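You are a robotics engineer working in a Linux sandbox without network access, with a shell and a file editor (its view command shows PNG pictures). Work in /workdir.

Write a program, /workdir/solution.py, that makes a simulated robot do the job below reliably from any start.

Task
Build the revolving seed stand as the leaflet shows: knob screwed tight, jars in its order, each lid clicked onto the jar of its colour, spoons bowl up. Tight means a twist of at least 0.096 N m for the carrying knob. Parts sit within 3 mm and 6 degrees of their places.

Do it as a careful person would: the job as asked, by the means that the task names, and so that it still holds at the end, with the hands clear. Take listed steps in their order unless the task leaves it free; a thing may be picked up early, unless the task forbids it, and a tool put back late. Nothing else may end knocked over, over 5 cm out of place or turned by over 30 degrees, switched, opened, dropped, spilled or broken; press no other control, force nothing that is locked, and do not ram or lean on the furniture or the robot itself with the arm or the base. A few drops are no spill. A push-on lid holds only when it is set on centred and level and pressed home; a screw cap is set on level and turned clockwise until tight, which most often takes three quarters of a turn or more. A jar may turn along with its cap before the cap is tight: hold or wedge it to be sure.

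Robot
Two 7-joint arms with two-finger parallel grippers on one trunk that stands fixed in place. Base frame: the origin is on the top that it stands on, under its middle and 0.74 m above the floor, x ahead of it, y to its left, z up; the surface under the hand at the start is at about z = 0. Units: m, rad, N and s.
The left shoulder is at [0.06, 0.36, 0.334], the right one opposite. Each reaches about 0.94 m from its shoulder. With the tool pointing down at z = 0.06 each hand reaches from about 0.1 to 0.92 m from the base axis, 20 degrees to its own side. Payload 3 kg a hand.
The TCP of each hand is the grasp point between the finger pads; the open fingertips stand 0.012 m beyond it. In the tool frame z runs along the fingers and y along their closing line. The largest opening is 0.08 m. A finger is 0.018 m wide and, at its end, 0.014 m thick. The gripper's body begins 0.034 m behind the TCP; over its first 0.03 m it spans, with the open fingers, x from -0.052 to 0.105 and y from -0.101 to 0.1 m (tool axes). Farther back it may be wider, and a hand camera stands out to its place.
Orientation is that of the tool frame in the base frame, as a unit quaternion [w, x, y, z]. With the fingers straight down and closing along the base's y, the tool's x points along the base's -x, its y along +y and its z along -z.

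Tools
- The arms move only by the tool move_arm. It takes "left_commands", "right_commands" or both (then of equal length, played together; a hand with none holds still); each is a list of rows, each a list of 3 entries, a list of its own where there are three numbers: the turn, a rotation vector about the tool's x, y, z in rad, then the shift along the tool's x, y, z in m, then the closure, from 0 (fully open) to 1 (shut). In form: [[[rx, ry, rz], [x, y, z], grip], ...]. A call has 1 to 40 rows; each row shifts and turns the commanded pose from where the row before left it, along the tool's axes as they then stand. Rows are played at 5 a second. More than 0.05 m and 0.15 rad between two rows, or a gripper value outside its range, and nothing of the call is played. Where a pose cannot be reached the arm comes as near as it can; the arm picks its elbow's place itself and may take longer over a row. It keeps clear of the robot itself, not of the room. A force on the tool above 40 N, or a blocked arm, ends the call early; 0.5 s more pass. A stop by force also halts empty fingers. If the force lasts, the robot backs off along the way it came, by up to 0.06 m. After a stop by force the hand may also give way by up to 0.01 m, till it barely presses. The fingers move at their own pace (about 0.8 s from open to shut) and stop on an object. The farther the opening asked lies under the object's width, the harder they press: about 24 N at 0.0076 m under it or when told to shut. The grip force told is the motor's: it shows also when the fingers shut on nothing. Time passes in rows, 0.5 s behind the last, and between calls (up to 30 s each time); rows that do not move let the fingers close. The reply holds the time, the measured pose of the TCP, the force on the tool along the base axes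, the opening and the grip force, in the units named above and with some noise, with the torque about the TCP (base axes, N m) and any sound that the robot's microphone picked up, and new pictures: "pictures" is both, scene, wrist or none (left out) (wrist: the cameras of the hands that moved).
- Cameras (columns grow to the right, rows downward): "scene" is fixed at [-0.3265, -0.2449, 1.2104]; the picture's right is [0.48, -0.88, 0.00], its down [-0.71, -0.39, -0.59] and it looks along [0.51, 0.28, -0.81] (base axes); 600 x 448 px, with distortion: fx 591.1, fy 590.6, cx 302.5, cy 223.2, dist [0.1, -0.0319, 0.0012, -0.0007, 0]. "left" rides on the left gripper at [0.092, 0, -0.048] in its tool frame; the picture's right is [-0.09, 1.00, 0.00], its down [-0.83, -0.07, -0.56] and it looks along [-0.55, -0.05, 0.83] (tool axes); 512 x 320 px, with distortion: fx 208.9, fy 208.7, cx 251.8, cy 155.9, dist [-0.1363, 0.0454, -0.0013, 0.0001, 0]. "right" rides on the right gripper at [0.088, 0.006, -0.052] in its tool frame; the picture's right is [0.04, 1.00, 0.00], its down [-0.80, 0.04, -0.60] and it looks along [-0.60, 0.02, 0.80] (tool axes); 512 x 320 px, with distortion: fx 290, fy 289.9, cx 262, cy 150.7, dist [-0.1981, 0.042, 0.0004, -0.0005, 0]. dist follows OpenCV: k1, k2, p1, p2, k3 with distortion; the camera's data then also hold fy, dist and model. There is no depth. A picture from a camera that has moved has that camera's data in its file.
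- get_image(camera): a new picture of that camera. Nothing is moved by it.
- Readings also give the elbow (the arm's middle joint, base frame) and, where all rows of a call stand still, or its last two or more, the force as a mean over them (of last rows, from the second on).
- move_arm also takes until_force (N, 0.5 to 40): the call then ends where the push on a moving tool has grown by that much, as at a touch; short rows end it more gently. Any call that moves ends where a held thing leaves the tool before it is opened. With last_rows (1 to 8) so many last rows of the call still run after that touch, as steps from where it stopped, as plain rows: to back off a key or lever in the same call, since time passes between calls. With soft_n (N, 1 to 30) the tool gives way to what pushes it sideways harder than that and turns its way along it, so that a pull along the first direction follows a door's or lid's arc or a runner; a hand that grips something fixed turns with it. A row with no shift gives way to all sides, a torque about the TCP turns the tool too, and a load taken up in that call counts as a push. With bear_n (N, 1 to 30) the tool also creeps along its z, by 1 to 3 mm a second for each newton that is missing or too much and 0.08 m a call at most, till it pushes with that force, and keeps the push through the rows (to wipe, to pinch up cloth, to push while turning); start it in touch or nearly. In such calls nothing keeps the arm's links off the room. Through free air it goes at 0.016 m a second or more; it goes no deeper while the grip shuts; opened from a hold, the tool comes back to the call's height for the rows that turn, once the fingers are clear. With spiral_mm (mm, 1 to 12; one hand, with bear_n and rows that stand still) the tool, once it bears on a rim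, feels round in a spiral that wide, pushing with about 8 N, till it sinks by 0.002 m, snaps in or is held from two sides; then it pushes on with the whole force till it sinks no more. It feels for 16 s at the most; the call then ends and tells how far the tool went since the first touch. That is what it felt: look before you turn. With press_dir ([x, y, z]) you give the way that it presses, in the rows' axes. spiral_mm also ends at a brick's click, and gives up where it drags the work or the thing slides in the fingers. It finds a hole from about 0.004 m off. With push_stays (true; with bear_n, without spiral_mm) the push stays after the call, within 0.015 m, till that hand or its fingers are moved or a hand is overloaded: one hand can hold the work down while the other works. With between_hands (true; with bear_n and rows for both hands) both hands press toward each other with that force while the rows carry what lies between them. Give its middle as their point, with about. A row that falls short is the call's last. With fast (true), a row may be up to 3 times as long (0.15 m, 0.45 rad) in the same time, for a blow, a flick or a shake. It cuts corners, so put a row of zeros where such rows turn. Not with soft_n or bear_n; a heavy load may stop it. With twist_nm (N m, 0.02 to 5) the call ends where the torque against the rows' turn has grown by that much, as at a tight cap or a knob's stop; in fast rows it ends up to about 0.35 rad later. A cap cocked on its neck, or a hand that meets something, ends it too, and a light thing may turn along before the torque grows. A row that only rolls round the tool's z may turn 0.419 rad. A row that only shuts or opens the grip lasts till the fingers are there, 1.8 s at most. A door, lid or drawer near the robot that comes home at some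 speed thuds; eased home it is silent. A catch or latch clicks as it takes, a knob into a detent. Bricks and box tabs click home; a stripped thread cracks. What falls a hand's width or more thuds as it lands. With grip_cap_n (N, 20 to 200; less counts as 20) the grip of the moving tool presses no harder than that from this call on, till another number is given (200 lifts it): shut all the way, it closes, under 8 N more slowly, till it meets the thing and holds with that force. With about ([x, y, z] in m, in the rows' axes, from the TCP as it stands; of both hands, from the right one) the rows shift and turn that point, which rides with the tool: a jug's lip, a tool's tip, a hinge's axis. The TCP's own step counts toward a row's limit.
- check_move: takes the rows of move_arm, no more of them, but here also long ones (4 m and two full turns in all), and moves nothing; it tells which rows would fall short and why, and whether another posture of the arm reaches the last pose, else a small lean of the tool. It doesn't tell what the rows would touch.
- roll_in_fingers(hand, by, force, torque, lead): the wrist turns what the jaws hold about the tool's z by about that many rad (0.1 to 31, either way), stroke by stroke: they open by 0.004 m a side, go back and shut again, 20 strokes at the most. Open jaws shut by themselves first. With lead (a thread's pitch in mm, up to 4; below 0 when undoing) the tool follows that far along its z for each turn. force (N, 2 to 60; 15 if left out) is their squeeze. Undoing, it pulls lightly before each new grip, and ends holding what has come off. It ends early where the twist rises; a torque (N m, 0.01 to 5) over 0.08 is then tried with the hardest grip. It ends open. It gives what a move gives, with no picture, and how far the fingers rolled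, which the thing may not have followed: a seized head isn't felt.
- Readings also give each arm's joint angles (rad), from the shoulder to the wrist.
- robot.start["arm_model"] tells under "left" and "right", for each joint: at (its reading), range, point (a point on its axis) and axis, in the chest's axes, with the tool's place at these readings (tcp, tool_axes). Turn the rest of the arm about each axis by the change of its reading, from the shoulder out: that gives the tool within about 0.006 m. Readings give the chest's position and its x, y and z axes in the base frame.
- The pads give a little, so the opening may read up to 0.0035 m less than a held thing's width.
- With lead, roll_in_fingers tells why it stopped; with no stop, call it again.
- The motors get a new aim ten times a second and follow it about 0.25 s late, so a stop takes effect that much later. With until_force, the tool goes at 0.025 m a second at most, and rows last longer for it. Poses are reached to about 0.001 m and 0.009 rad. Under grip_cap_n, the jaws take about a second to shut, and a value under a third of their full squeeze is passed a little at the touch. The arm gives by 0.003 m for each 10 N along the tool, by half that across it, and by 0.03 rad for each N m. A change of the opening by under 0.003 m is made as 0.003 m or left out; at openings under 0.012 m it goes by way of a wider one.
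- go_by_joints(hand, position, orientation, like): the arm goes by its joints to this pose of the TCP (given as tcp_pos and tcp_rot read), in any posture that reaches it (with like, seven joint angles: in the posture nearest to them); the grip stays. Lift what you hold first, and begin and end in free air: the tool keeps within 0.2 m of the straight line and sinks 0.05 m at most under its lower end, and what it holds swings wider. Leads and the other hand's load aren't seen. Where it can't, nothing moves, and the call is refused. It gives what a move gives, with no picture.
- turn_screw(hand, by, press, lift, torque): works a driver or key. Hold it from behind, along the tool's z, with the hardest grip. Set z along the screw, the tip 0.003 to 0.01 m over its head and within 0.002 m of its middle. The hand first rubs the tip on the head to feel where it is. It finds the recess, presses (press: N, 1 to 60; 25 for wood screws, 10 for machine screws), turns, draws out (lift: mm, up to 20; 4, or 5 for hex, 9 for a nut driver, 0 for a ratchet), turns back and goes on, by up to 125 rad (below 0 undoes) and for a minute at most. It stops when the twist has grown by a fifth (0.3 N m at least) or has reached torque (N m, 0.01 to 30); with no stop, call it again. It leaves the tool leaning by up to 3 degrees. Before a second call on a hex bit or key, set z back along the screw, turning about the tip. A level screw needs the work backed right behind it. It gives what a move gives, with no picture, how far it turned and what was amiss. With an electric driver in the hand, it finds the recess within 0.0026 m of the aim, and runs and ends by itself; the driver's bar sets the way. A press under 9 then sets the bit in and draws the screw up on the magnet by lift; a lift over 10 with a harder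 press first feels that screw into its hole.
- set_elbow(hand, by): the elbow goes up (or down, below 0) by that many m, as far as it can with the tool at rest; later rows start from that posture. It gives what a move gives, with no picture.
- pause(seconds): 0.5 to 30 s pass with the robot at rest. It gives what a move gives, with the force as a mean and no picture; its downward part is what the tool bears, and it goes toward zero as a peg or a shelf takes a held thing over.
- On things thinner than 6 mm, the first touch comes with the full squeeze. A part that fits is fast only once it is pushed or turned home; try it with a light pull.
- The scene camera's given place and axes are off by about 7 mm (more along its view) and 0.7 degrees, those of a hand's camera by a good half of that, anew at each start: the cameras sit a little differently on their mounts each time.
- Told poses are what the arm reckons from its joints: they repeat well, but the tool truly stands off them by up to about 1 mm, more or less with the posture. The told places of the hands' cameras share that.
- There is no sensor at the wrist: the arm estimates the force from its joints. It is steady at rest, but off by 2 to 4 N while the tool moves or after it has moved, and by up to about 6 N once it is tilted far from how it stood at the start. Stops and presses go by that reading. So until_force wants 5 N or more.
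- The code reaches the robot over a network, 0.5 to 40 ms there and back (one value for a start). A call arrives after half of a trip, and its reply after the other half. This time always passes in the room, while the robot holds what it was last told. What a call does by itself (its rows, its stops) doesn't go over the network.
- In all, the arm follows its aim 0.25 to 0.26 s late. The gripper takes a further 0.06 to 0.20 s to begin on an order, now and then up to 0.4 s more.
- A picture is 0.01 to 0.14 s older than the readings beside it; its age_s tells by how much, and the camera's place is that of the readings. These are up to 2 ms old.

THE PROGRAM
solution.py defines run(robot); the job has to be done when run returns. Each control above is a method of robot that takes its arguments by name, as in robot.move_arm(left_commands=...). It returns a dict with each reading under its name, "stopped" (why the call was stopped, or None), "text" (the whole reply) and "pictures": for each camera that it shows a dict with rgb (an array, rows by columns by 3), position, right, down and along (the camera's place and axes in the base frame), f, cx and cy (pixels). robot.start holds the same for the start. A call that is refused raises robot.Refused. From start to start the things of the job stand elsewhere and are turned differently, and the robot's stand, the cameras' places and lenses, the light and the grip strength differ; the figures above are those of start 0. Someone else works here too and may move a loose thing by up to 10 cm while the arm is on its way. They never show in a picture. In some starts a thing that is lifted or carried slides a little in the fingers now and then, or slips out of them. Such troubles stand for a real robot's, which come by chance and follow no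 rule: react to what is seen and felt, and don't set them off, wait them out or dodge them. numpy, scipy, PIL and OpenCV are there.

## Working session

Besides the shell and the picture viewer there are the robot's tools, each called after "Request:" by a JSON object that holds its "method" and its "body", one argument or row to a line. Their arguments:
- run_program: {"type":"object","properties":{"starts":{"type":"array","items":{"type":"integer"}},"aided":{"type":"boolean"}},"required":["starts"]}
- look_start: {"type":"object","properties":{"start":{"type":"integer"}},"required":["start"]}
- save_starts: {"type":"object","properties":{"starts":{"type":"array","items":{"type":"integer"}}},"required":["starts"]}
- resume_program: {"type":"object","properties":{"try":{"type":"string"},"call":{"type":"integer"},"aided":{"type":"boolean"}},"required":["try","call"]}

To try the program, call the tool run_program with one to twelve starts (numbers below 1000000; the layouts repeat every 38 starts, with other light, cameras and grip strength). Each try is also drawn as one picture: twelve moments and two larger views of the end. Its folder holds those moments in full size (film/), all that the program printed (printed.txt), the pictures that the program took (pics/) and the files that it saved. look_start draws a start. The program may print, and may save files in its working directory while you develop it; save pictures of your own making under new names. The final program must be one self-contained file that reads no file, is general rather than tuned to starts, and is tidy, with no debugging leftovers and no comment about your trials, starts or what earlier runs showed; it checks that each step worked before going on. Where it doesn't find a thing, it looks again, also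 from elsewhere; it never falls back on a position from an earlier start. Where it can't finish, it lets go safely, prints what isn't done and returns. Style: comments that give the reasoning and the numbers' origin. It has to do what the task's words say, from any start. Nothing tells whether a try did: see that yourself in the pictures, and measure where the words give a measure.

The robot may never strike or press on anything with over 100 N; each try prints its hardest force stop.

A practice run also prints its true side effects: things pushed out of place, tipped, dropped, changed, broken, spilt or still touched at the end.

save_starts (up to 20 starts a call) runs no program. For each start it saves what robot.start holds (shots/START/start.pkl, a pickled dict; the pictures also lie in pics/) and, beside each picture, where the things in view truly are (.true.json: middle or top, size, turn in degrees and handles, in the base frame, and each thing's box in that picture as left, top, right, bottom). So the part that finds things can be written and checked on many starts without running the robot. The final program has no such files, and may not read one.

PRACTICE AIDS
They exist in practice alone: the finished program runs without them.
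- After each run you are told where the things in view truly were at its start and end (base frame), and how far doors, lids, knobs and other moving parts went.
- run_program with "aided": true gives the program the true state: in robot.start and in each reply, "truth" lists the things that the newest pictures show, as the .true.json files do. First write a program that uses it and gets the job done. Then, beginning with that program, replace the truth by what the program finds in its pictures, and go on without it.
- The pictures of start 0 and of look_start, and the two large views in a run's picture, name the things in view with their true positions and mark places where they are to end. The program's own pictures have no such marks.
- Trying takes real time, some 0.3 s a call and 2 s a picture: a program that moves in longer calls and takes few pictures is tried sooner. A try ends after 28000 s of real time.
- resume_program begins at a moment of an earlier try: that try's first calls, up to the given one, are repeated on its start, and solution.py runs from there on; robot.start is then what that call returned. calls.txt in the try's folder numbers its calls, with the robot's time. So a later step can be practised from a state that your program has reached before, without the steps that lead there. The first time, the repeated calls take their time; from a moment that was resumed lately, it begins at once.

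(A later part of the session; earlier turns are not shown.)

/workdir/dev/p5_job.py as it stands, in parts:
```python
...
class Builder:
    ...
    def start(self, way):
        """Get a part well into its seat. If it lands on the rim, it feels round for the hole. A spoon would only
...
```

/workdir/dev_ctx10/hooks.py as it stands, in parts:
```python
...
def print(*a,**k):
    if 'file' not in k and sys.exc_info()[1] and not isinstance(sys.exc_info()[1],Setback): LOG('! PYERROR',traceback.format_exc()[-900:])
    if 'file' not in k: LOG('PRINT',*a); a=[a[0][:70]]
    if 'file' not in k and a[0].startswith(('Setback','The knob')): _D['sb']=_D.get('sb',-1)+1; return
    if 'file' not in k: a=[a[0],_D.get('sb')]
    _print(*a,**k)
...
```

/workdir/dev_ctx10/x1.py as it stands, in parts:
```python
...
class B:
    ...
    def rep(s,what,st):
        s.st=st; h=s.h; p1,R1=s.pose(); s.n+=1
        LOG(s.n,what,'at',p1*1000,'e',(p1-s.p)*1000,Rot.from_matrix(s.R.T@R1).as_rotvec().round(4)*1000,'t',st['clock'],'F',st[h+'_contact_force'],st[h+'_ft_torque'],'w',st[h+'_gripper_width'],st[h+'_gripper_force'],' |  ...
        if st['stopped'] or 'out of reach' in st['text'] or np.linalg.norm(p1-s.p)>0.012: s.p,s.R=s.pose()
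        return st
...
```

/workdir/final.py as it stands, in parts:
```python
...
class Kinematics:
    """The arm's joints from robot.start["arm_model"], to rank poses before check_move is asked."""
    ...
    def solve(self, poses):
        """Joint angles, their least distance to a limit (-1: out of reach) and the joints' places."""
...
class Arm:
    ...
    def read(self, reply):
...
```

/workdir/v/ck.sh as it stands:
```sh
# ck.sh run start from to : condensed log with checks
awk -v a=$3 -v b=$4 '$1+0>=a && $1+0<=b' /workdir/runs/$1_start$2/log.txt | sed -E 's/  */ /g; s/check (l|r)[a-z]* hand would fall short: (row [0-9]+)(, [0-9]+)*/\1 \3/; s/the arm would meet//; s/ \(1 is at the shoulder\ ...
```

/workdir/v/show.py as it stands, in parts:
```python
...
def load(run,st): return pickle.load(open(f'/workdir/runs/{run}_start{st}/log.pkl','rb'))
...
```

```bash
cd /workdir && sh v/ck.sh 052 66 742 876 | grep -v "pic " | awk '{k=$0; sub(/^ *[0-9]+ [0-9.]+/,"",k); gsub(/[-0-9., ]+/,"",k); if (c[k]++<2) print}' | cut -c1-140; echo; awk '$1+0>=985 && $1+0<=1024' runs/052_start71/log.txt | grep -v "pic \|check" | sed -E 's/  */ /g; s/\(the readings.*//; s/the force on the tool//' | cut -c1-150; grep "=== knob" runs/052_start71/log.txt | sed -E 's/  */ /g' | cut -c1-125;  sh v/ck.sh 052 71 803 812
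```

```text
 742 954.3 . l 11 {uf7} [ 180.2 -252.5 51.6] F [-1. 1. -1.] M 0.16 w 59.2 0.0 
 743 955.0 . l 1 [ 180.4 -252.4 51.6] F [-1. 1. -1.] M 0.15 w 59.2 0.0 
 744 955.7 . l 1 [ 179.5 -251.6 51.8] F [-1. 2. -1.] M 0.26 w 59.2 0.0 
 748 960.2 . l 6 [ 179.2 -252.4 81. ] F [-1. 1. -2.] M 0.17 w 14.4 0.0 stopped in row 6 (left hand): the held thing left the tool; the comma
 748 960.2 ! advance the green jar slipped out of the fingers score 0.54 green jar[ 179.5 -252.4 0. ]t0.0 err[ 0.5 -0.4 1.4]T0
 748 960.2 PRINT Setback: the green jar slipped out of the fingers.
 752 964.1 l , 5 (row 2:  the other arm; short by 0.024 0.0 A
 753 964.1 l , 5 (row 2:  the other arm; short by 0.024 0.0 A
 773 984.4 . r 17 [159.2 -99.7 374.7] F [-0. 2. 1.] M 0.13 w 20.4 0.0 
 776 986.1 . r 6 [ 290.4 -201.8 375.4] F [-2. 2. 0.] M 0.0 w 20.4 0.2 
 780 987.5 < see_on_seat False 0.55 green jar[340.7 72.3 13.7]t2.4 err[159.4 323.3 15.7]T0
 780 987.5 < see_stand 0.63 foot[316.8 105.7 1.6]t0.0 err[-0.2 -1.3 3.1]T0 plate yaw -52.6 t0.4 [ 0.06 0.01 58.15]
 780 987.5 < sight green jar [(0.34, [181, -253, 31], 0)]
 780 987.5 < find_all spoon 2[277. -94.9 7.9]t0.7 err[-4.5 -2.3 1.9]T5
 783 1011.6 l , 34 (row 21:  the other arm; short by 0.011 0.017 NO
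 784 1011.6 l , 34 (row 21:  the other arm; short by 0.011 0.017 NO
 875 1011.6 > calibrate [-1.7 -2.49 -3.52 -0.79 -3.91 1.64]
 875 1011.6 ! calibrate there is no bare spot at which to feel the table score 0.11 spoon 3[ 272.3 -142. 3.2]t90.5 err[ 13.1 -63. -54.3]T2
 875 1011.6 PRINT Setback: there is no bare spot at which to feel the table.

 985 665.4 . l 2 [458.8 338.2 105.5] F [ 1. -2. -0.] M -0.07 w 46.8 0.1 
 985 665.4 < see_part 0.8 knob[459. 337.2 -0. ]t0.0 err[-0. 0.2 -0.3]T0
 986 666.1 . l 1 [459. 336.8 97.4] F [-1. -2. 1.] M 0.01 w 46.8 0.2 
 987 668.8 . l 11 {'until_force': 7} [459.4 337.3 45.6] F [-1. -1. -0.] M 0.04 w 46.8 0.1 
 988 670.0 . l 1 [459.3 337.4 45.7] F [-1. -1. -0.] M 0.08 w 28.8 26.0 
 989 671.7 . l 6 [459. 337.9 80.9] F [ 1. -2. -2.] M -0.05 w 28.8 25.8 
 991 675.0 . l 14 [315.9 111.5 148.5] F [-1. -2. -1.] M -0.05 w 28.7 26.3 
 994 677.6 . l 10 [387. 41.1 149. ] F [-0. -1. -1.] M -0.08 w 28.7 25.7 
 997 679.0 . l 3 [351. 76. 149.1] F [-1. -2. -1.] M -0.13 w 28.7 25.8 
 997 679.0 < see_stand 0.59 foot[349.8 74.6 0.6]t0.2 err[-0.2 -0.3 1. ]T0 plate yaw -93.6 t0.4 [-0.19 0.2 59.25]
 999 682.0 . l 2 [350.9 75.9 148.8] F [ 1. -1. -0.] M -0.1 w 28.7 26.4 
 999 682.0 > see_load [ 0.33 0. 47.81] [ 0. -0. -1.]
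1000 682.0 < see_load 0.62 [ 0.33 0. 47.81] [ 0. -0. -1.] knob[350.7 75.8 103.1]t0.2 err[ 0.7 0.7 -0.2]T0
1001 683.3 . l 3 {'until_force': 7} [349.7 75.7 139.9] F [-0. -1. 0.] M -0.03 w 28.7 25.6 
1002 685.6 . l 8 {'until_force': 7} [350.5 75.6 133. ] F [-1. -0. -1.] M 0.03 w 28.7 26.3 stopped in row 8 (left hand): touch
1002 685.6 < start miss [0.4 0.2 7.5]
1003 686.4 . l 1 {'grip_cap_n': 20} [350.5 75.6 133. ] F [-1. -0. -2.] M -0.01 w 28.7 25.9 
1004 687.4 . l 17 {'bear_n': 8} [351. 75. 132.4] F [-9. 4. 8.] M -0.08 w 29.0 26.5 stopped in row 3 (left hand):  passed its limit at 66 N 
1005 689.3 . l 1 [350.7 75.3 132.2] F [-0. -0. -1.] M -0.08 w 37.9 0.0 
1006 690.3 . l 2 [351.5 74.8 133.2] F [ 0. -2. -0.] M -0.08 w 37.9 0.1 
1007 691.6 . l 1 [350.8 75.4 132.6] F [-7. 5. 8.] M -0.05 w 29.1 17.3 
1008 695.5 . l 17 {'bear_n': 8} [349.9 75.3 131.9] F [-5. 1. 1.] M -0.06 w 29.3 18.3 
1009 697.3 . l 1 [349.9 75.2 131.8] F [-0. -2. 0.] M -0.07 w 38.2 0.1 
1010 701.2 . l 17 [349.9 75.5 132.8] F [-0. -2. -0.] M 0.04 w 38.2 0.1 
1011 702.3 . l 1 [349. 76.3 132.5] F [-2. 2. -1.] M 0.01 w 28.8 17.5 
1012 704.0 . l 17 {'bear_n': 8} [349.4 75. 131.8] F [-7. 4. 6.] M -0.04 w 29.1 18.8 stopped in row 7 (left hand):  passed its limit at 51 N 
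1013 705.9 . l 1 [349.4 75.2 131.7] F [-2. -0. -1.] M -0.13 w 38.1 0.0 
1014 707.5 . l 5 [349.9 75.1 132.6] F [-1. -3. 0.] M -0.02 w 38.1 0.0 
1015 708.6 . l 1 [349. 75.8 131.9] F [-2. 0. -1.] M -0.03 w 29.1 17.9 
1016 710.5 . l 17 {'bear_n': 8} [350.5 75.7 131.8] F [ 0. 0. -1.] M -0.06 w 29.0 17.5 stopped in row 6 (left hand):  passed its limit at 49 N 
1017 711.9 . l 1 [350.3 76. 131.7] F [-1. -1. -1.] M -0.03 w 37.9 0.1 
1018 713.4 . l 5 [349.8 76.6 133.5] F [ 0. -1. -2.] M -0.06 w 37.9 0.0 
1019 714.1 . l 1 [349.8 76.4 133.5] F [ 0. -1. -2.] M -0.07 w 37.9 0.1 
1020 714.8 . l 1 [350. 75.4 132.3] F [ 0. -2. -1.] M -0.1 w 37.9 0.1 
1021 715.9 . l 1 [349.7 75.9 132. ] F [-7. 4. 6.] M -0.06 w 29.1 17.5 
1022 717.7 . l 17 {'bear_n': 8} [350.5 75.4 131.3] F [-2. -0. 0.] M -0.05 w 29.3 19.0 stopped in row 7 (left hand):  passed its limit at 44 N 
1023 718.6 . l 1 [350.7 74.6 131.6] F [-2. -2. 0.] M -0.09 w 38.4 0.1 
1024 720.1 . l 5 [350.7 75. 132.1] F [ 1. -1. -2.] M -0.1 w 38.4 0.1 
 712 431.6 > take === knob left [151.4 37.1 16.5 -0.2 0.6] -> [459. 336. 16.5 0.8 0.6] seat=False
 795 497.6 > take === knob left [463.3 333.4 16.3 -2.4 0.8] -> [459. 339. 47.2 -2.4 -0.7] seat=False
 907 594.1 > take === knob left [463.5 332.7 16.3 -2.3 0.8] -> [459. 339. 47.2 -1.8 -0.7] seat=False
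 977 654.7 > take === knob left [458.6 337.1 48. 0.8 0. ] -> [350.7 76.2 127.8 0.8 0. ] seat=True
 804 514.5 . l 2 [463.2 334.1 74.3] F [ 0. -2. -1.] M 0.13 w 46.9 0.1 
 804 514.5 < see_part 0.62 knob[495.7 365.6 11.9]t86.0 err[-0.2 -0.1 0.8]T85
 805 515.3 . l 1 [463.5 331.9 66.4] F [-0. -2. -1.] M -0.02 w 46.9 0.0 
 806 518.0 . l 11 {uf7} [463.5 332.3 13.9] F [ 1. -2. -2.] M 0.23 w 46.9 0.1 
 807 519.6 . l 1 [463.5 332.5 13.5] F [ 1. -2. -1.] M 0.18 w 28.8 25.4 
 808 521.3 . l 6 [463.2 332.4 48.3] F [-0. -2. -1.] M -0.03 w 28.8 25.9 
 810 524.2 . l 14 [463.2 331.4 49. ] F [-1. -2. -1.] M 0.03 w 28.8 26.0 the left forearm leant on something, up to 11 N | stopped in row 2 (left hand)
 810 524.2 ! set_down the left arm stopped in row 2 (left hand): the arm was blocked score 0.62 knob[495.7 365.6 11.9]t86.0 err[-0.2 -0.1 0.8]T85
 810 524.2 PRINT Setback: the left arm stopped in row 2 (left hand): the arm was blocked.
 811 525.7 . l 5 [463. 331.1 79.2] F [ 1. -2. -1.] M 0.08 w 28.8 26.3 
```

```bash
cd /workdir && grep "find_leaflet" runs/052_start71/log.txt runs/049_start33/log.txt | sed -E 's/  */ /g' | cut -c1-220; grep -c "leant" runs/0[45]*/log.txt | grep -v ":0"; grep "leant" runs/052_start71/log.txt | sed -E 's/  */ /g' | cut -c1-260;  awk '$1+0>=1024 && $1+0<=1170' runs/052_start71/log.txt | grep "bear_n\|twist_nm" | sed -E "s/  */ /g; s/\(the readings.*//; s/\(left hand\): the force on the tool passed its limit at//; s/\(left hand\): the torque.*//; s/\. l 17 //; s/stopped in row/r/" | cut -c1-100 | awk 'NR%2'; python3 - <<'E'
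import pickle,numpy as np
P=pickle.load(open('/workdir/runs/052_start71/log.pkl','rb'))
last=None
for i,p in enumerate(P):
    d={t['name']:t for t in p['truth'] or []}
    if 'iron stand foot' in d:
        t=d['iron stand foot']; k=(t.get('yaw',t.get('turn')),[round(c*1000) for c in t['centre']])
        if k!=last: print(i,p['n'],k,t['tilt']); last=k
print(t)
E
```

```text
runs/052_start71/log.txt: 28 25.0 < find_leaflet (array([ 520.58, -120.14, -0.02]), -10, np.True_, 'wall', array([198., 125., 0.]), -15, 0.37)
runs/049_start33/log.txt: 24 22.1 < find_leaflet (array([ 521.54, -128.38, -0.01]), -10, np.True_, 'wall', array([225., 125., 0.]), -15, 0.34)
runs/045_start11/log.txt:2
runs/045_start9/log.txt:4
runs/052_start71/log.txt:1
 810 524.2 . l 14 [463.2 331.4 49. ] F [-1. -2. -1.] M 0.03 w 28.8 26.0 the left forearm leant on something, up to 11 N | stopped in row 2 (left hand): the arm was blocked; the commanded pose is now the measured one
1026 723.4 {'bear_n': 8} [350.2 75.4 131.4] F [-1. -2. -3.] M -0.08 w 29.1 18.3 r 6  45 N 
1036 736.6 {'bear_n': 8} [351. 75.4 131.4] F [-5. 2. -0.] M -0.06 w 29.3 17.0 r 6  43 N 
1045 749.3 {'bear_n': 8} [350.4 74.9 130.7] F [-2. -0. 0.] M -0.16 w 29.5 17.6 r 6  56 N 
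1053 760.5 {'bear_n': 8} [350.2 75. 130.8] F [-8. 4. 8.] M -0.18 w 29.3 18.8 r 6  46 N 
1063 773.4 {'bear_n': 8} [350. 74.2 130.8] F [-7. 4. 7.] M -0.15 w 29.3 18.6 r 8  42 N 
1073 795.0 {'bear_n': 8} [350.8 74.5 124.5] F [2. 5. 4.] M -0.04 w 29.4 18.7 
1085 812.6 {'bear_n': 8} [350.3 74.7 129.6] F [-1. 2. 2.] M -0.02 w 29.1 18.7 r 7  43 N 
1093 827.7 {'twist_nm': 0.2} [349.3 74.1 129.1] F [-10. 5. 10.] M -0.04 w 29.3 17.9 
1103 850.7 {'twist_nm': 0.2} [349. 75. 128.8] F [-1. -2. -2.] M 0.1 w 28.8 18.6 
1112 874.9 {'twist_nm': 0.2} [349. 75.1 128. ] F [ 2. -2. -5.] M -0.05 w 28.8 17.9 
1121 899.9 {'twist_nm': 0.2} [349.1 74.8 127.2] F [-1. 4. -2.] M -0.02 w 29.0 18.1 
1130 924.0 {'twist_nm': 0.2} [349.2 74.6 125.7] F [-3. 1. 5.] M 0.03 w 29.5 17.9 
1139 947.5 {'twist_nm': 0.2} [349.3 74.8 125.5] F [-1. 1. 2.] M -0.18 w 28.8 17.8 
1148 961.6 {'twist_nm': 0.2} [349.5 75. 125.5] F [ 1. -1. -0.] M -0.08 w 28.8 17.9 r 3 
0 11 (-97.0, [350, 75, 43]) 0
79 1158 (-145.0, [349, 75, 43]) 0
{'name': 'iron stand foot', 'centre': [0.349, 0.075, 0.043], 'size': [0.124, 0.124, 0.091], 'yaw': -145.0, 'tilt': 0, 'foot_top_z': [-0.002, 0.089]}
```

```bash
cd /workdir && grep "leant" runs/045_start11/log.txt runs/045_start9/log.txt | sed -E 's/  */ /g' | cut -c1-170; python3 - <<'E'
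import pickle,numpy as np,cv2
P=pickle.load(open('/workdir/runs/052_start71/log.pkl','rb'))
S={}
for p in P:
    for t in p['truth'] or []: S[t['name']]=t
for k,t in S.items():
    if not any(w in k for w in('jar','spoon','knob','dish','sleeve','bearing','foot')): print(t)
print([(i,p['n']) for i,p in enumerate(P) if 790<p['n']<860])
I=[cv2.rotate(np.asarray(P[i]['rgb']),cv2.ROTATE_180) for i in (1,2,8)]+[cv2.rotate(np.asarray(p['rgb']),cv2.ROTATE_180) for p in P if 800<p['n']<806][-1:]
cv2.imwrite('/tmp/s.png',np.vstack([np.hstack(I[:2]),np.hstack(I[2:4])])[...,::-1])
E
```

```text
runs/045_start11/log.txt: 607 507.1 . l 7 {'until_force': 7} [ 300.2 -147.5 44.8] F [-1. -0. 3.] M -0.19 w 28.8 26.4 the left wrist leant on something, up to 7 N
runs/045_start11/log.txt: 608 508.3 . l 5 {'until_force': 7} [ 298.9 -147.9 43. ] F [-1. -0. 3.] M -0.11 w 28.8 26.0 the left wrist leant on something, up to 10 N | stopp
runs/045_start9/log.txt:2115 1811.0 . r 7 {'until_force': 7} [328. 118.7 41. ] F [-0. 2. -1.] M 0.08 w 46.2 34.0 the right forearm leant on something, up to 45 N | hardes
runs/045_start9/log.txt:2116 1812.7 . r 6 [328.9 117.9 71.5] F [-1. 2. -0.] M -0.04 w 46.2 33.9 the right forearm leant on something, up to 8 N | hardest press of base, t
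runs/045_start9/log.txt:2268 1920.5 . r 7 {'until_force': 7} [335.4 119.2 50.1] F [-3. 1. 0.] M -0.06 w 45.6 33.7 the right forearm leant on something, up to 49 N | harde
runs/045_start9/log.txt:2269 1922.2 . r 6 [336.4 118.9 79.2] F [-2. 3. -2.] M 0.06 w 45.6 33.6 the right forearm leant on something, up to 16 N | hardest press of base, t
{'name': 'steel canister lid', 'centre': [0.525, -0.491, 0.098], 'size': [0.104, 0.106, 0.024], 'yaw': 135.0, 'tilt': 0, 'foot_top_z': [0.086, 0.11]}
{'name': 'leaflet', 'centre': [0.615, -0.012, 0.13], 'size': [0.42, 0.193, 0.265], 'yaw': -100.0, 'tilt': 0, 'foot_top_z': [-0.002, 0.263]}
[(56, 799), (57, 802), (58, 822), (59, 825), (60, 828), (61, 831), (62, 834), (63, 839), (64, 842), (65, 845), (66, 848), (67, 851), (68, 859)]
```

View /tmp/s.png

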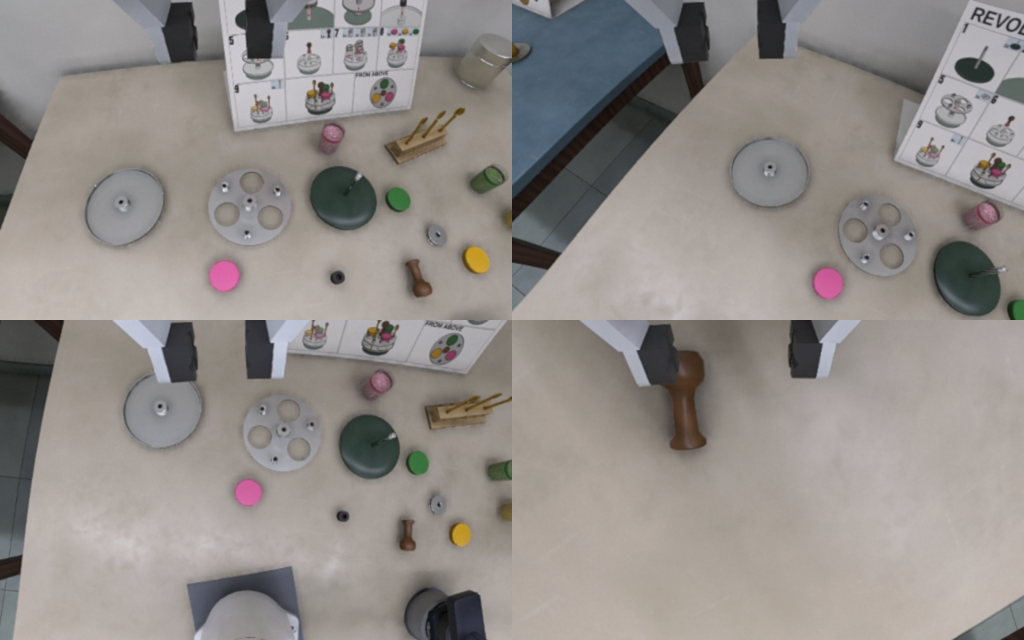

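```bash
cd /workdir && cat > v/t_j6.py <<'E'
import pickle,numpy as np,re,glob,sys
sys.path.insert(0,'/workdir'); import final as F
np.set_printoptions(precision=2,suppress=True,linewidth=200)
st=pickle.load(open('/workdir/shots/33/start.pkl','rb'))
K={s:F.Kinematics(st['arm_model'][s],st['chest position']) for s in('left','right')}
print(K['left'].low,K['left'].high)
for z in (16,51,76):
    j,s,p=K['left'].solve(np.array([463.2,332,z,-2.4,0.79])); print(j,s,p[0,3:].round().tolist())
o=[]
for f in glob.glob('/workdir/runs/0[45][0-9]_start*/log.txt'):
    for m in re.finditer(r'take === (.*) (left|right) \[([^\]]*)\] -> \[([^\]]*)\]',open(f).read()):
        for g in (3,4):
            q=np.array(m[g].split(),float); j=K[m[2]].solve(q)[0][0]; o.append((round(j[5],2),round(j[6],2),f[14:25],m[1],g))
o.sort(); print(len(o)); print(*[(float(a),float(b),*c) for a,b,*c in o[-12:]],sep='\n'); print([sum(x[0]>t for x in o) for t in (2,2.1,2.2,2.3,2.4)])
E
python3 v/t_j6.py
```

```text
[-2.86 -1.73 -2.86  0.1  -2.86 -0.58 -3.65] [2.86 1.73 2.86 3.04 2.86 3.12 2.08]
[[ 0.22  0.41  0.    2.59 -2.05  0.72 -0.18]] [0.44] [[256.0, 316.0, 591.0], [389.0, 285.0, 223.0], [389.0, 285.0, 223.0], [411.0, 284.0, 86.0]]
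[[ 0.21  0.28  0.    2.65 -1.98  0.68 -0.28]] [0.39] [[224.0, 325.0, 614.0], [382.0, 291.0, 257.0], [382.0, 291.0, 257.0], [411.0, 284.0, 121.0]]
[[ 0.2   0.19  0.    2.68 -1.93  0.66 -0.36]] [0.36] [[199.0, 331.0, 628.0], [377.0, 295.0, 280.0], [377.0, 295.0, 280.0], [411.0, 284.0, 146.0]]
2784
(1.48, 0.06, '048_start19', 'knob', 4)
(1.49, 0.02, '045_start9/', 'knob', 4)
(1.51, 0.56, '051_start54', 'pink jar', 3)
(1.51, 0.56, '052_start54', 'pink jar', 3)
(1.59, -0.64, '047_start16', 'pink jar', 3)
(1.61, 0.58, '049_start41', 'bearing', 3)
(1.64, 0.14, '047_start16', 'pink jar', 3)
(1.69, 0.12, '050_start60', 'bearing', 3)
(1.71, -0.13, '052_start68', 'bearing', 3)
(1.73, 0.11, '049_start28', 'spoon 1', 3)
(1.94, -2.8, '045_start18', 'spoon 3', 4)
(2.23, -3.22, '050_start56', 'spoon 3', 4)
[np.int64(1), np.int64(1), np.int64(1), np.int64(0), np.int64(0)]
```

```bash
cd /workdir; cat dev/p5_job.py
```

```text
# ---------------------------------------------------------------------------------------------
# The job
# ---------------------------------------------------------------------------------------------

TOUCH = 7  # N; the force reading wanders by up to 4 N in a move
HOME = 1.8  # a part this near to its seat's height is home; the task allows 3 mm
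PITCH = 1.25  # of the spindle's M8 thread
# A spoon that has slid down in the fingers looks swung toward the camera, so its tries go farthest that way.
SPOON_TRIES = [*np.outer([0, 4, 8, 12], heading(np.pi)), *3 * heading(np.radians([0, 60, -60, 120, -120])),
               *np.outer([16, -6], heading(np.pi))]
MOST_ATTEMPTS, MOST_STEPS = 30, 100


class Builder:
    def __init__(self, robot):
        self.room = Room()
        self.arms = [Arm(robot, side, self.room) for side in ("left", "right")]
        self.planner = Planner(self.room, self.arms)
        self.way = None  # the way of the part that is in hand
        self.clicked = []  # the lids that were heard to snap on
        self.finished = False

    # -- looking ------------------------------------------------------------------------------

    def sweep_views(self, stations, radius=280):
        """Pictures from high up, with the hands drawn in; stations are (swing toward the middle, lean)."""
        views = []
        for arm, other in itertools.permutations(self.arms):
            other.park()
            arm.opening = 20  # nearly shut, the fingers hide least
            for swing, lean in stations:
                with suppress(NoWay):
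                    arm.travel(arm.from_polar(radius, -swing * arm.outward, 380, 0, lean))
                    views.append(arm.view())
        return views

    def survey(self, attempt):
        """Find everything anew, from other places at each attempt, and from more if something is missing."""
        room, off, views = self.room, (0, 0.15, -0.15)[attempt % 3], []
        if room.leaflet.place is None:
            # Until the wall is known, the hands only rise, draw in and stay upright.
            for arm in self.arms:
                start = arm.polar(arm.pose)
                arm.play(arm.sweep([start, at_height(start, 390), np.r_[280, start[1], 390, start[3:]]], 40))
            views += self.sweep_views([(0.8 + off, 0), (0.3 + off, 0), (-0.3, 0)])
            room.find_leaflet(views)
        for radius in (280, 450):
            upright = [(0.5 - off, 0.1), (-0.5, 0.3)] * (not views or radius > 280)
            views += self.sweep_views([(1.35 + off, 0.45), (0.75 + off, 0.45), (0.1 + off, 0.45), *upright], radius)
            if room.built:
                room.find_stand(views)
            room.find_all(views, [arm for arm in self.arms if not arm.calibrated])
            if room.solids() == room.parts:
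                break

    def calibrate(self, arm):
        """Feel the table's height, then set the camera right on the foot and what lies about it."""
        room = self.room
        for spot in self.planner.free_spots(replace(room.sleeve, place=room.foot.place)):
            poses = arm.poses(at_height(spot, 12), ANY_YAW, 0)
            cost, pose = best_pose(arm, poses, arm.rate(poses, 20), ask=True)
            if np.isfinite(cost):
                break
        else:
            raise Setback("there is no bare spot at which to feel the table")
        arm.opening = 20
        arm.travel(hover(pose))
        if arm.sink(arm.aim[2] - pose[2] - 14, TOUCH) or not arm.sink(30, TOUCH, step=1.2):
            raise Setback("the table isn't where it was seen")
        error = arm.tcp[2] - 12  # the fingertips stand 12 mm beyond the TCP
        arm.table, arm.aim = arm.table + error, arm.aim - error * UP
        arm.line(hover(pose))
        arm.opening, views = 80, []
        # An error of the mount turns with the hand, while the things stay: that tells them apart.
        for place, (yaw, z) in itertools.product((room.foot.place, spot),
                                                 ((-1.6, 170), (0, 230), (1.6, 170), (3.0, 200), (0, 150))):
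            with suppress(NoWay):
                if len(views) < 5:
                    arm.travel(arm.poses(at_height(place, z), [arm.kin.bearing(place) + yaw], 0)[0])
                    views.append(arm.view())
        if len(views) < 3:
            raise Setback(f"the {arm.side} camera has too few views to be set right")
        column = [thing for thing in room.column if thing in room.built or thing is room.foot]
        groups = [column] + [[thing] for thing in room.solids([*room.built, room.foot, *room.spoons])]
        fit(groups, views, ON_TABLE, room.screens, [arm], reaches=(10, 8, 5, 3, 2, 1.5, 1.5))
        arm.calibrated = True

    def views_from(self, arm, pose, aside):
        """Pictures from both sides of a pose, which see round whatever hides the middle."""
        views = []
        for side in (1, -1):
            with suppress(NoWay):
                arm.travel(pose + np.r_[side * aside * heading(pose[3] + np.pi / 2), 0, 0], margin=8)
                views.append(arm.view())
        arm.travel(pose)
        return views if len(views) == 2 else views + [arm.view()]

    def close_views(self, place, arms=()):
        arm, pose = self.planner.lookout(place, arms or self.arms)
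        if not arm.calibrated:
            self.calibrate(arm)
        arm.opening = 80
        return self.views_from(arm, pose, 50)

    def see_stand(self, views):
        if self.room.see_stand(views) < SEEN:
            raise Setback("the stand isn't where it was")

    def see_tumbled(self, part):
        """Which face a small thing lies on shows only from close by."""
        with suppress(NoWay):
            views = self.close_views(raised(part.middle, 110))
            self.room.find(part, views, np.linalg.norm((TABLE - part.middle)[..., :2], axis=2) < 75)
        if part.place is None:
            raise Setback(f"the {part.name} isn't where it seemed to be")
        part.tumbled = False

    def see_part(self, part, views):
        before = replace(part)
        turns = either_way(0.3, 0.05) if part.lying else either_way(part.shape.period / 2, 0.1)
        search([part], views, level_grid((0, 0), 9, 1.5), turns, self.room.screens, part.middle)
        fit([[part]], views, freedom_of(part), self.room.screens)
        if search([part], views, others=self.room.screens) < SEEN:
            part.become(before)
            part.tumbled = True
            raise Setback(f"the {part.name} isn't where it was")

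    def see_load(self, arm, earlier_views):
        """Look whether the part has slid or swung in the fingers.

        One picture tells its pose less well than the grip did, so another pose has to fit far better to count.
        """
        part, view, axes, found = arm.load, arm.view(), turn(arm.pose[3] * UP), []
        if part.shape is SPOON:  # the outline of its stem looks the same however it sits
            if earlier_views and arm.pose[4] < 0.5 and view.shows(part.place):  # leaning more, it sees it end on
                arm.hold(part.move(0, turn(swing_of(part, arm.tcp, [*earlier_views, view])), arm.tcp))
            return
        others = [thing for thing in self.room.screens if thing is not part]
        if len(view.outline([part], others)[0]) < 0.6 * len(view.outline([part])[0]):
            return  # it is behind the knob
        for aside, slide, swing, doubt in ((0, 0, 0, 0), (1, 9, 0, 0.25), (3, 9, 0.5, 0.35)):
            trial = replace(part)
            search([trial], [view], either_way(aside, 1, axes[:, 0])[:, None] + either_way(slide, 1),
                   either_way(swing, 0.04, axes[:, 1]), others, arm.tcp)
            fit([[Thing("grip", Shape(), arm.tcp, axes), trial]], [view], IN_HAND, others, reaches=(6, 4, 3, 2, 1.5))
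            found.append((search([trial], [view], others=others) - doubt, doubt, trial))
        agreement, doubt, trial = max(found, key=lambda sighting: sighting[0])
        if doubt and agreement > 0.2:
            part.become(trial)
            arm.hold(part)

    # -- taking and leaving -------------------------------------------------------------------

    def take(self, way):
        arm, part = way.arm, way.part
        arm.opening = min(way.width + way.spare, 80)
        before, views = replace(part), self.views_from(arm, hover(way.pick), 35)
        if not all(view.shows(part.middle) for view in views):  # a finger is in the way
            views.append(arm.view())
        self.see_part(part, views)
        moved = part.place + part.axes @ before.local(way.pick[:3])
        way.pick[:3] = at_height(moved, max(moved[2], lowest_tcp(way.pick[4])) if before.propped else way.pick[2])
        way.pick[3] += wrap(part.yaw - before.yaw) * part.lying
        above = raised(way.pick, 4) if way.pick[2] < lowest_tcp(way.pick[4]) - 1 else way.pick
        arm.line(raised(hover(above), -8))
        if arm.sink(arm.aim[2] - above[2], TOUCH) and arm.tcp[2] > above[2] + 1.5:
            raise Setback(f"the hand met something on its way to the {part.name}")
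        arm.settle(above[:3])
        if above is not way.pick:  # the pads reach under the stem's middle only with the tips on the table
            arm.sink(10, TOUCH, step=1.2)
        arm.grip(0)
        # Only to put it elsewhere, any hold will do: end to end, or with a pad in a jar's mouth.
        narrowest = way.width if way.to_seat else min(part.handling.width, part.shape.height)
        if not narrowest - 3 < arm.width < way.width + 3:
            part.tumbled = True
            raise Setback(f"the fingers missed the {part.name}")
        if np.isfinite(way.upright):  # the pads have centred it and set it square to themselves
            closing, axis, pinched = arm.axes[:, 1], part.axes[:, 2], part.along(part.local(arm.tcp)[2])
            part.move(closing * (closing @ (arm.tcp - pinched)),
                      turn(np.cross(closing, axis) * (closing @ axis)), pinched)
        arm.hold(part)
        arm.heard = ""

    @staticmethod
    def lift(arm):
        arm.line(raised(arm.pose, 35), 6)

    def let_go(self, arm, by):
        arm.load = None
        arm.grip(np.clip(max(arm.width, self.way.width) + by, 21, 80))  # a spoon's 18 mm bowl has to pass
        arm.line(hover(arm.pose), 12)

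    def set_down(self, arm, pose):
        part, above = arm.load, hover(pose)
        arm.travel(above)
        arm.settle(above[:3])
        if not arm.sink(above[2] - pose[2] - 5, TOUCH):
            arm.sink(min(10, arm.aim[2] + 1.5 - lowest_tcp(pose[4])), TOUCH, step=1.5)
        self.let_go(arm, WIDE)
        part.come_to_rest().tumbled = True

    def drag(self, way):
        arm, part = way.arm, way.part
        arm.opening = 1
        arm.travel(hover(way.pick))
        if not arm.sink(arm.aim[2] - way.pick[2] - 8, TOUCH) and not arm.sink(20, TOUCH, step=1.2):
            raise Setback(f"the fingers didn't meet the {part.name}")
        part.move(way.drop[:3] - way.pick[:3], np.eye(3), 0).tumbled = True
        arm.line(at_height(way.drop, arm.aim[2]), 4, pushing=True, bear_n=7, press_dir=arm.downward)
        arm.line(hover(arm.pose))

    def carry_stand(self, way):
        """Move the stand just clear of the table. Its 20 N draw the hand down by 6 of the 10 mm that it rises."""
        arm, room = way.arm, self.room
        arm.opening = way.width + WIDE
        self.see_stand(self.views_from(arm, hover(way.pick), 35))
        pick = np.r_[room.foot.place[:2], way.pick[2:]]
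        arm.line(hover(pick))
        if arm.sink(arm.aim[2] - pick[2], TOUCH):
            raise Setback("the hand met something on its way to the stand")
        arm.grip(0)
        arm.line(raised(pick, 10), 3, pushing=True)
        arm.line(raised(way.drop, 10), 5, pushing=True)
        arm.line(way.drop, 2, pushing=True)
        for part in room.built:
            part.move(way.drop[:3] - pick[:3], np.eye(3), 0)
        self.let_go(arm, WIDE)
        self.see_stand(self.views_from(arm, arm.pose, 35))

    # -- fitting ------------------------------------------------------------------------------

    def approach(self, way):
        """Carry a part to over its seat, and look at both."""
        arm, part, room = way.arm, way.part, self.room
        top = max(thing.along(thing.shape.height)[2] for thing in room.built)
        above, seat = raised(way.drop, top + 12 - part.handling.home), room.seat(part)
        if views := not way.blind and self.views_from(arm, above, 50):
            self.see_stand(views)
        if apart(seat, room.seat(part)) > 6:
            cost, way.drop = self.planner.seating(arm, part, way.drop[4], arm.in_hand.place)
            if np.isinf(cost):
                raise Setback(f"the {part.name}'s seat has moved out of reach")
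        arm.travel(at_height(way.drop, above[2]))
        self.see_load(arm, views)

    @staticmethod
    def align(arm, part, mouth, aside):
        """Hold a part upright, 3 mm over a point or a little aside. It may touch early, if it has slid unseen."""
        # Lean the hand by as much as the part has swung in the fingers. A spoon's tip is aside only by such a swing.
        axis, mouth = part.axes[:, 2] + aside / part.handling.grip * (part.shape is SPOON), mouth + aside
        pose = arm.pose + np.r_[0, 0, 0, 0, np.cross(axis, UP) @ arm.axes[:, 1]]
        pose[:3] = mouth - tool_axes(pose) @ arm.in_hand.place
        if not arm.line(raised(pose, 3), 4, until_force=TOUCH):
            arm.settle(mouth + 3 * UP, arm.in_hand.place)
        elif part.place[2] > mouth[2] + (30 if part.shape is SPOON else 12):  # farther than it can slide
            raise Setback(f"the {part.name} met something over its seat")

    def start(self, way):
        """Get a part well into its seat. If it lands on the rim, it feels round for the hole. A spoon would only
        swing in the fingers, so that is lifted and tried aside instead."""
        arm, part, handling, spoon = way.arm, way.part, way.part.handling, way.part.shape is SPOON
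        # A spoon beside its socket stands on the plate, 13 mm lower; a cocked jar gets about 6 mm in.
        well_in = handling.entry - (24 if spoon else 12 if part in self.room.jars else 1.5)
        for aside in SPOON_TRIES if spoon else [0 * UP, *2.5 * AROUND[::24]]:
            self.approach(way)
            self.align(arm, part, at_height(self.room.seat(part), handling.entry), turn(arm.pose[3] * UP) @ aside)
            arm.sink(part.place[2] - well_in + 4.5, TOUCH, step=1.2)
            if not spoon and part.place[2] > well_in:
                arm.rest(10, bear_n=7, spiral_mm=4, press_dir=arm.downward)
            if part.place[2] < well_in and self.room.is_started(part):
                return
            self.draw_out(arm, part)
        raise Setback(f"the {part.name} didn't go in")

    @staticmethod
    def draw_out(arm, part):
        arm.line(at_height(arm.pose, arm.tcp[2] + part.handling.entry + 12 - part.place[2]), 5)

    def lower(self, arm, part):
        """Take a part down to its seat."""
        home = part.handling.home
        if part.place[2] > home + 6:
            arm.sink(part.place[2] - home - 4, 10, step=3)
        if not arm.sink(part.place[2] - home + 6, TOUCH, step=1.2):
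            self.draw_out(arm, part)
            raise Setback(f"there is nothing under the {part.name}")
        if part is self.room.bearing:
            # It takes so hard a push that it may slide up in the fingers, until their tips are down at the
            # foot, 2.5 mm lower than they should be. They then take it again, higher up.
            for again in (True, True, False):
                if self.work_down(arm, part, home - 2.5) or not again:
                    break
                arm.grip(arm.width + NARROW)
                arm.line(raised(arm.pose, 6))
                arm.grip(0)
        elif part in self.room.column:
            self.work_down(arm, part, home + 0.5)

    @staticmethod
    def work_down(arm, ring, goal):
        """Push a tight ring down to a height, turning it to and fro; True if it stops short of that."""
        yaw, stuck = arm.pose[3], 0
        for side in [1, -1] * 30:
            before = ring.place[2]
            if before < goal or stuck == 2:
                break
            # The arm gives 0.3 to 0.5 mm for each newton. The push grows to 30 N, but to 22 N near the seat.
            force = 22 if before < ring.handling.home + HOME else 30
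            z = max(arm.aim[2] - np.clip(0.3 * (force - arm.push), -1, 3), arm.tcp[2] - 15)
            jolted = arm.line(np.r_[arm.aim[:2], z, yaw + side * SWING, arm.pose[4]], pushing=True)
            stuck = stuck + 1 if ring.place[2] > before - 0.3 and (jolted or arm.push > force - 8) else 0
        arm.line(np.r_[arm.aim[:2], arm.tcp[2], yaw, arm.pose[4]], pushing=True)
        return stuck == 2

    def click(self, arm, lid):
        """Press a lid on, a few newtons harder at each step, until it is heard to snap; that takes up to 25 N."""
        jolted = False
        while "snap" not in arm.heard and lid not in self.clicked:
            if jolted or arm.push > 33 or arm.tcp[2] - arm.aim[2] > 20 or lid.place[2] < lid.handling.home - 8:
                self.draw_out(arm, lid)
                lid.tumbled = True
                raise Setback(f"the {lid.name} didn't click")
            jolted = arm.line(raised(arm.pose, -1.5), pushing=True)
        self.clicked.append(lid)
        arm.line(at_height(arm.pose, arm.tcp[2] + lid.handling.home - lid.place[2]), 3)

    def screw(self, arm, knob):
        """Turn the knob down stroke by stroke, until it bears a twist well over the 0.096 N m asked.

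        The torque reading jumps by up to 0.2 N m while the arm moves, so a stop alone proves nothing.
        The twist is taken at rest, as what the reading loses when the fingers open, and it has to show twice.
        """
        handling, yaw, proofs = knob.handling, arm.pose[3], 0
        to_go = knob.place[2] - handling.home
        arm.grip(0, grip_cap_n=20)  # the pads then slip before the thread is harmed
        for _ in range(40):  # the thread takes 6 turns; the rest is for it to catch
            goal = np.r_[arm.aim[:2], arm.tcp[2] - 1, yaw - STROKE, 0]
            if to_go > 4.5:  # it is pressed on until the thread has surely caught
                arm.line(goal, pushing=True, bear_n=8)
            elif arm.line(goal, pushing=True, twist_nm=0.2):
                arm.line(arm.pose - [0, 0, 0, 0.12, 0], pushing=True)
            turned = yaw - arm.pose[3]
            to_go = max(to_go - PITCH * turned / (2 * np.pi), 0)
            loaded, head = arm.twist, at_height(arm.tcp, handling.home + handling.grip + to_go)
            arm.load = None
            arm.grip(handling.width + NARROW)
            twist = abs(loaded - arm.twist)
            proofs = proofs + (twist > 0.13) if turned < 0.4 * STROKE else 0
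            knob.place = at_height(knob.place, handling.home + to_go)
            if proofs == 2:
                arm.rest(grip_cap_n=200)
                print(f"The knob is tight: it bore {twist:.2f} N m.")
                return
            arm.line(np.r_[head, yaw, 0])
            arm.settle(head)
            arm.grip(0)
            if abs(arm.width - handling.width) > 3:
                raise Setback("the knob has left the spindle")
            arm.hold(knob)
        raise Setback("the knob doesn't get tight")

    def drive_home(self, arm, part):
        room = self.room
        (self.screw if part is room.knob else self.click if part in room.lids else self.lower)(arm, part)
        self.let_go(arm, NARROW)
        views = self.close_views(at_height(room.seat(part), max(arm.aim[2], 140)), [arm])
        part.tumbled = not room.see_on_seat(part, views)
        if part.tumbled:
            raise Setback(f"the {part.name} isn't seen on the stand")
        self.see_stand(views)
        if not room.is_home(part):
            raise Setback(f"the {part.name} isn't home")
        if part in room.column:
            part.place, part.axes = room.seat(part), turn(part.yaw * UP)
        room.built.append(part)

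    # -- the steps ----------------------------------------------------------------------------

    def carry_out(self, ways):
        for way in ways:
            arm, part = way.arm, way.part
            if not arm.calibrated:
                self.calibrate(arm)
                return  # all places have shifted a little, so the step is planned anew
            if not way.twisted or arm.twist_over(way.pick) and (way := self.planner.to_any_spot(way)):
                break
            arm.park()
        else:
            for arm in self.arms:
                arm.failed_poses.clear()
            raise Setback(f"no hand can go on with the {self.room.next_part.name}")
        self.way = way
        if part in self.room.built or not way.width:
            (self.carry_stand if way.width else self.drag)(way)
            return
        # The dish and the plate hide the stand, and a spoon from the table turns the camera off it.
        way.blind = way.to_seat and (part.shape in (DISH, PLATE) or part.lying)
        if way.blind:
            self.see_stand(self.close_views(self.room.foot.place + (165 if part.lying else 130) * UP, [arm]))
        failed_before = arm.failed_poses
        arm.failed_poses = [*failed_before, way.pick]  # until it has worked
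        self.take(way)
        if way.to_seat:
            if not self.room.is_started(part):
                self.lift(arm)
                self.start(way)
            self.drive_home(arm, part)
        else:
            arm.failed_poses.append(way.drop)
            self.lift(arm)
            self.set_down(arm, way.drop)
        arm.failed_poses = failed_before

    def inspect(self):
        """A last look at what has been put into the stand; anything amiss is to be done again."""
        room = self.room
        views = self.close_views(room.foot.place + 170 * UP)
        self.see_stand(views)
        for part in room.lids + room.spoons:
            if not (room.see_on_seat(part, views) and room.is_home(part)):
                room.built.remove(part)
                raise Setback(f"the {part.name} has left its place")
        self.finished = True

    def advance(self):
        """Do the next thing that the leaflet's next step needs."""
        room, planner, part = self.room, self.planner, self.room.next_part
        for arm in self.arms:
            arm.park()
        if part is None:
            self.inspect()
        elif part.place is None:
            raise Setback(f"the {part.name} wasn't found")
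        elif tumbled := [other for other in room.solids(room.built) if other.tumbled and not room.is_started(other)]:
            self.see_tumbled(tumbled[0])
        elif part is not room.foot:
            self.carry_out(planner.in_seat(part) if room.is_started(part) else planner.ways(part))
        elif not planner.site_is_good():
            self.carry_out(planner.ways(part, next_up=False))
        elif crowding := [other for other in room.parts[3:] if planner.is_in_the_way(other)]:
            self.carry_out(planner.ways(crowding[0], next_up=False))
        else:
            room.built.append(part)

    def withdraw(self):
        """Empty the hands safely and lift them."""
        for arm in self.arms:
            if arm.load is not None and not self.room.is_started(arm.load):
                arm.load.tumbled = True
                with suppress(Setback):
                    arm.line(raised(arm.pose, 30), 6)
                    self.set_down(arm, self.way.pick)
            if arm.opening == 0:
                self.let_go(arm, NARROW)
            if arm.twisted:
                arm.park()
            elif arm.aim[2] < 180 and arm.pose[4] <= STEEP:
                with suppress(Setback):
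                    arm.line(at_height(arm.pose, 180))
            arm.opening = 80

    def build(self, troubles):
        steps = iter(range(MOST_STEPS, 0, -1))
        for attempt in range(MOST_ATTEMPTS):
            try:
                self.withdraw()
                self.survey(attempt)
                while not self.finished and next(steps, 0):
                    self.advance()
                return
            except troubles as trouble:
                print(f"Setback: {trouble}.")


def run(robot):
    # A reckoning that a hidden or missing thing upsets is met like any setback: by looking again.
    troubles = (Setback, robot.Refused, ValueError, TypeError, LookupError, cv2.error)
    builder = Builder(robot)
    builder.build(troubles)
    for last_move in (builder.withdraw, *(arm.park for arm in builder.arms)):
        with suppress(*troubles):
            last_move()
    left = [part.name for part in builder.room.parts if part not in builder.room.built]
    print("Not done: " + ", ".join(left) if left else "The stand is built.")
```

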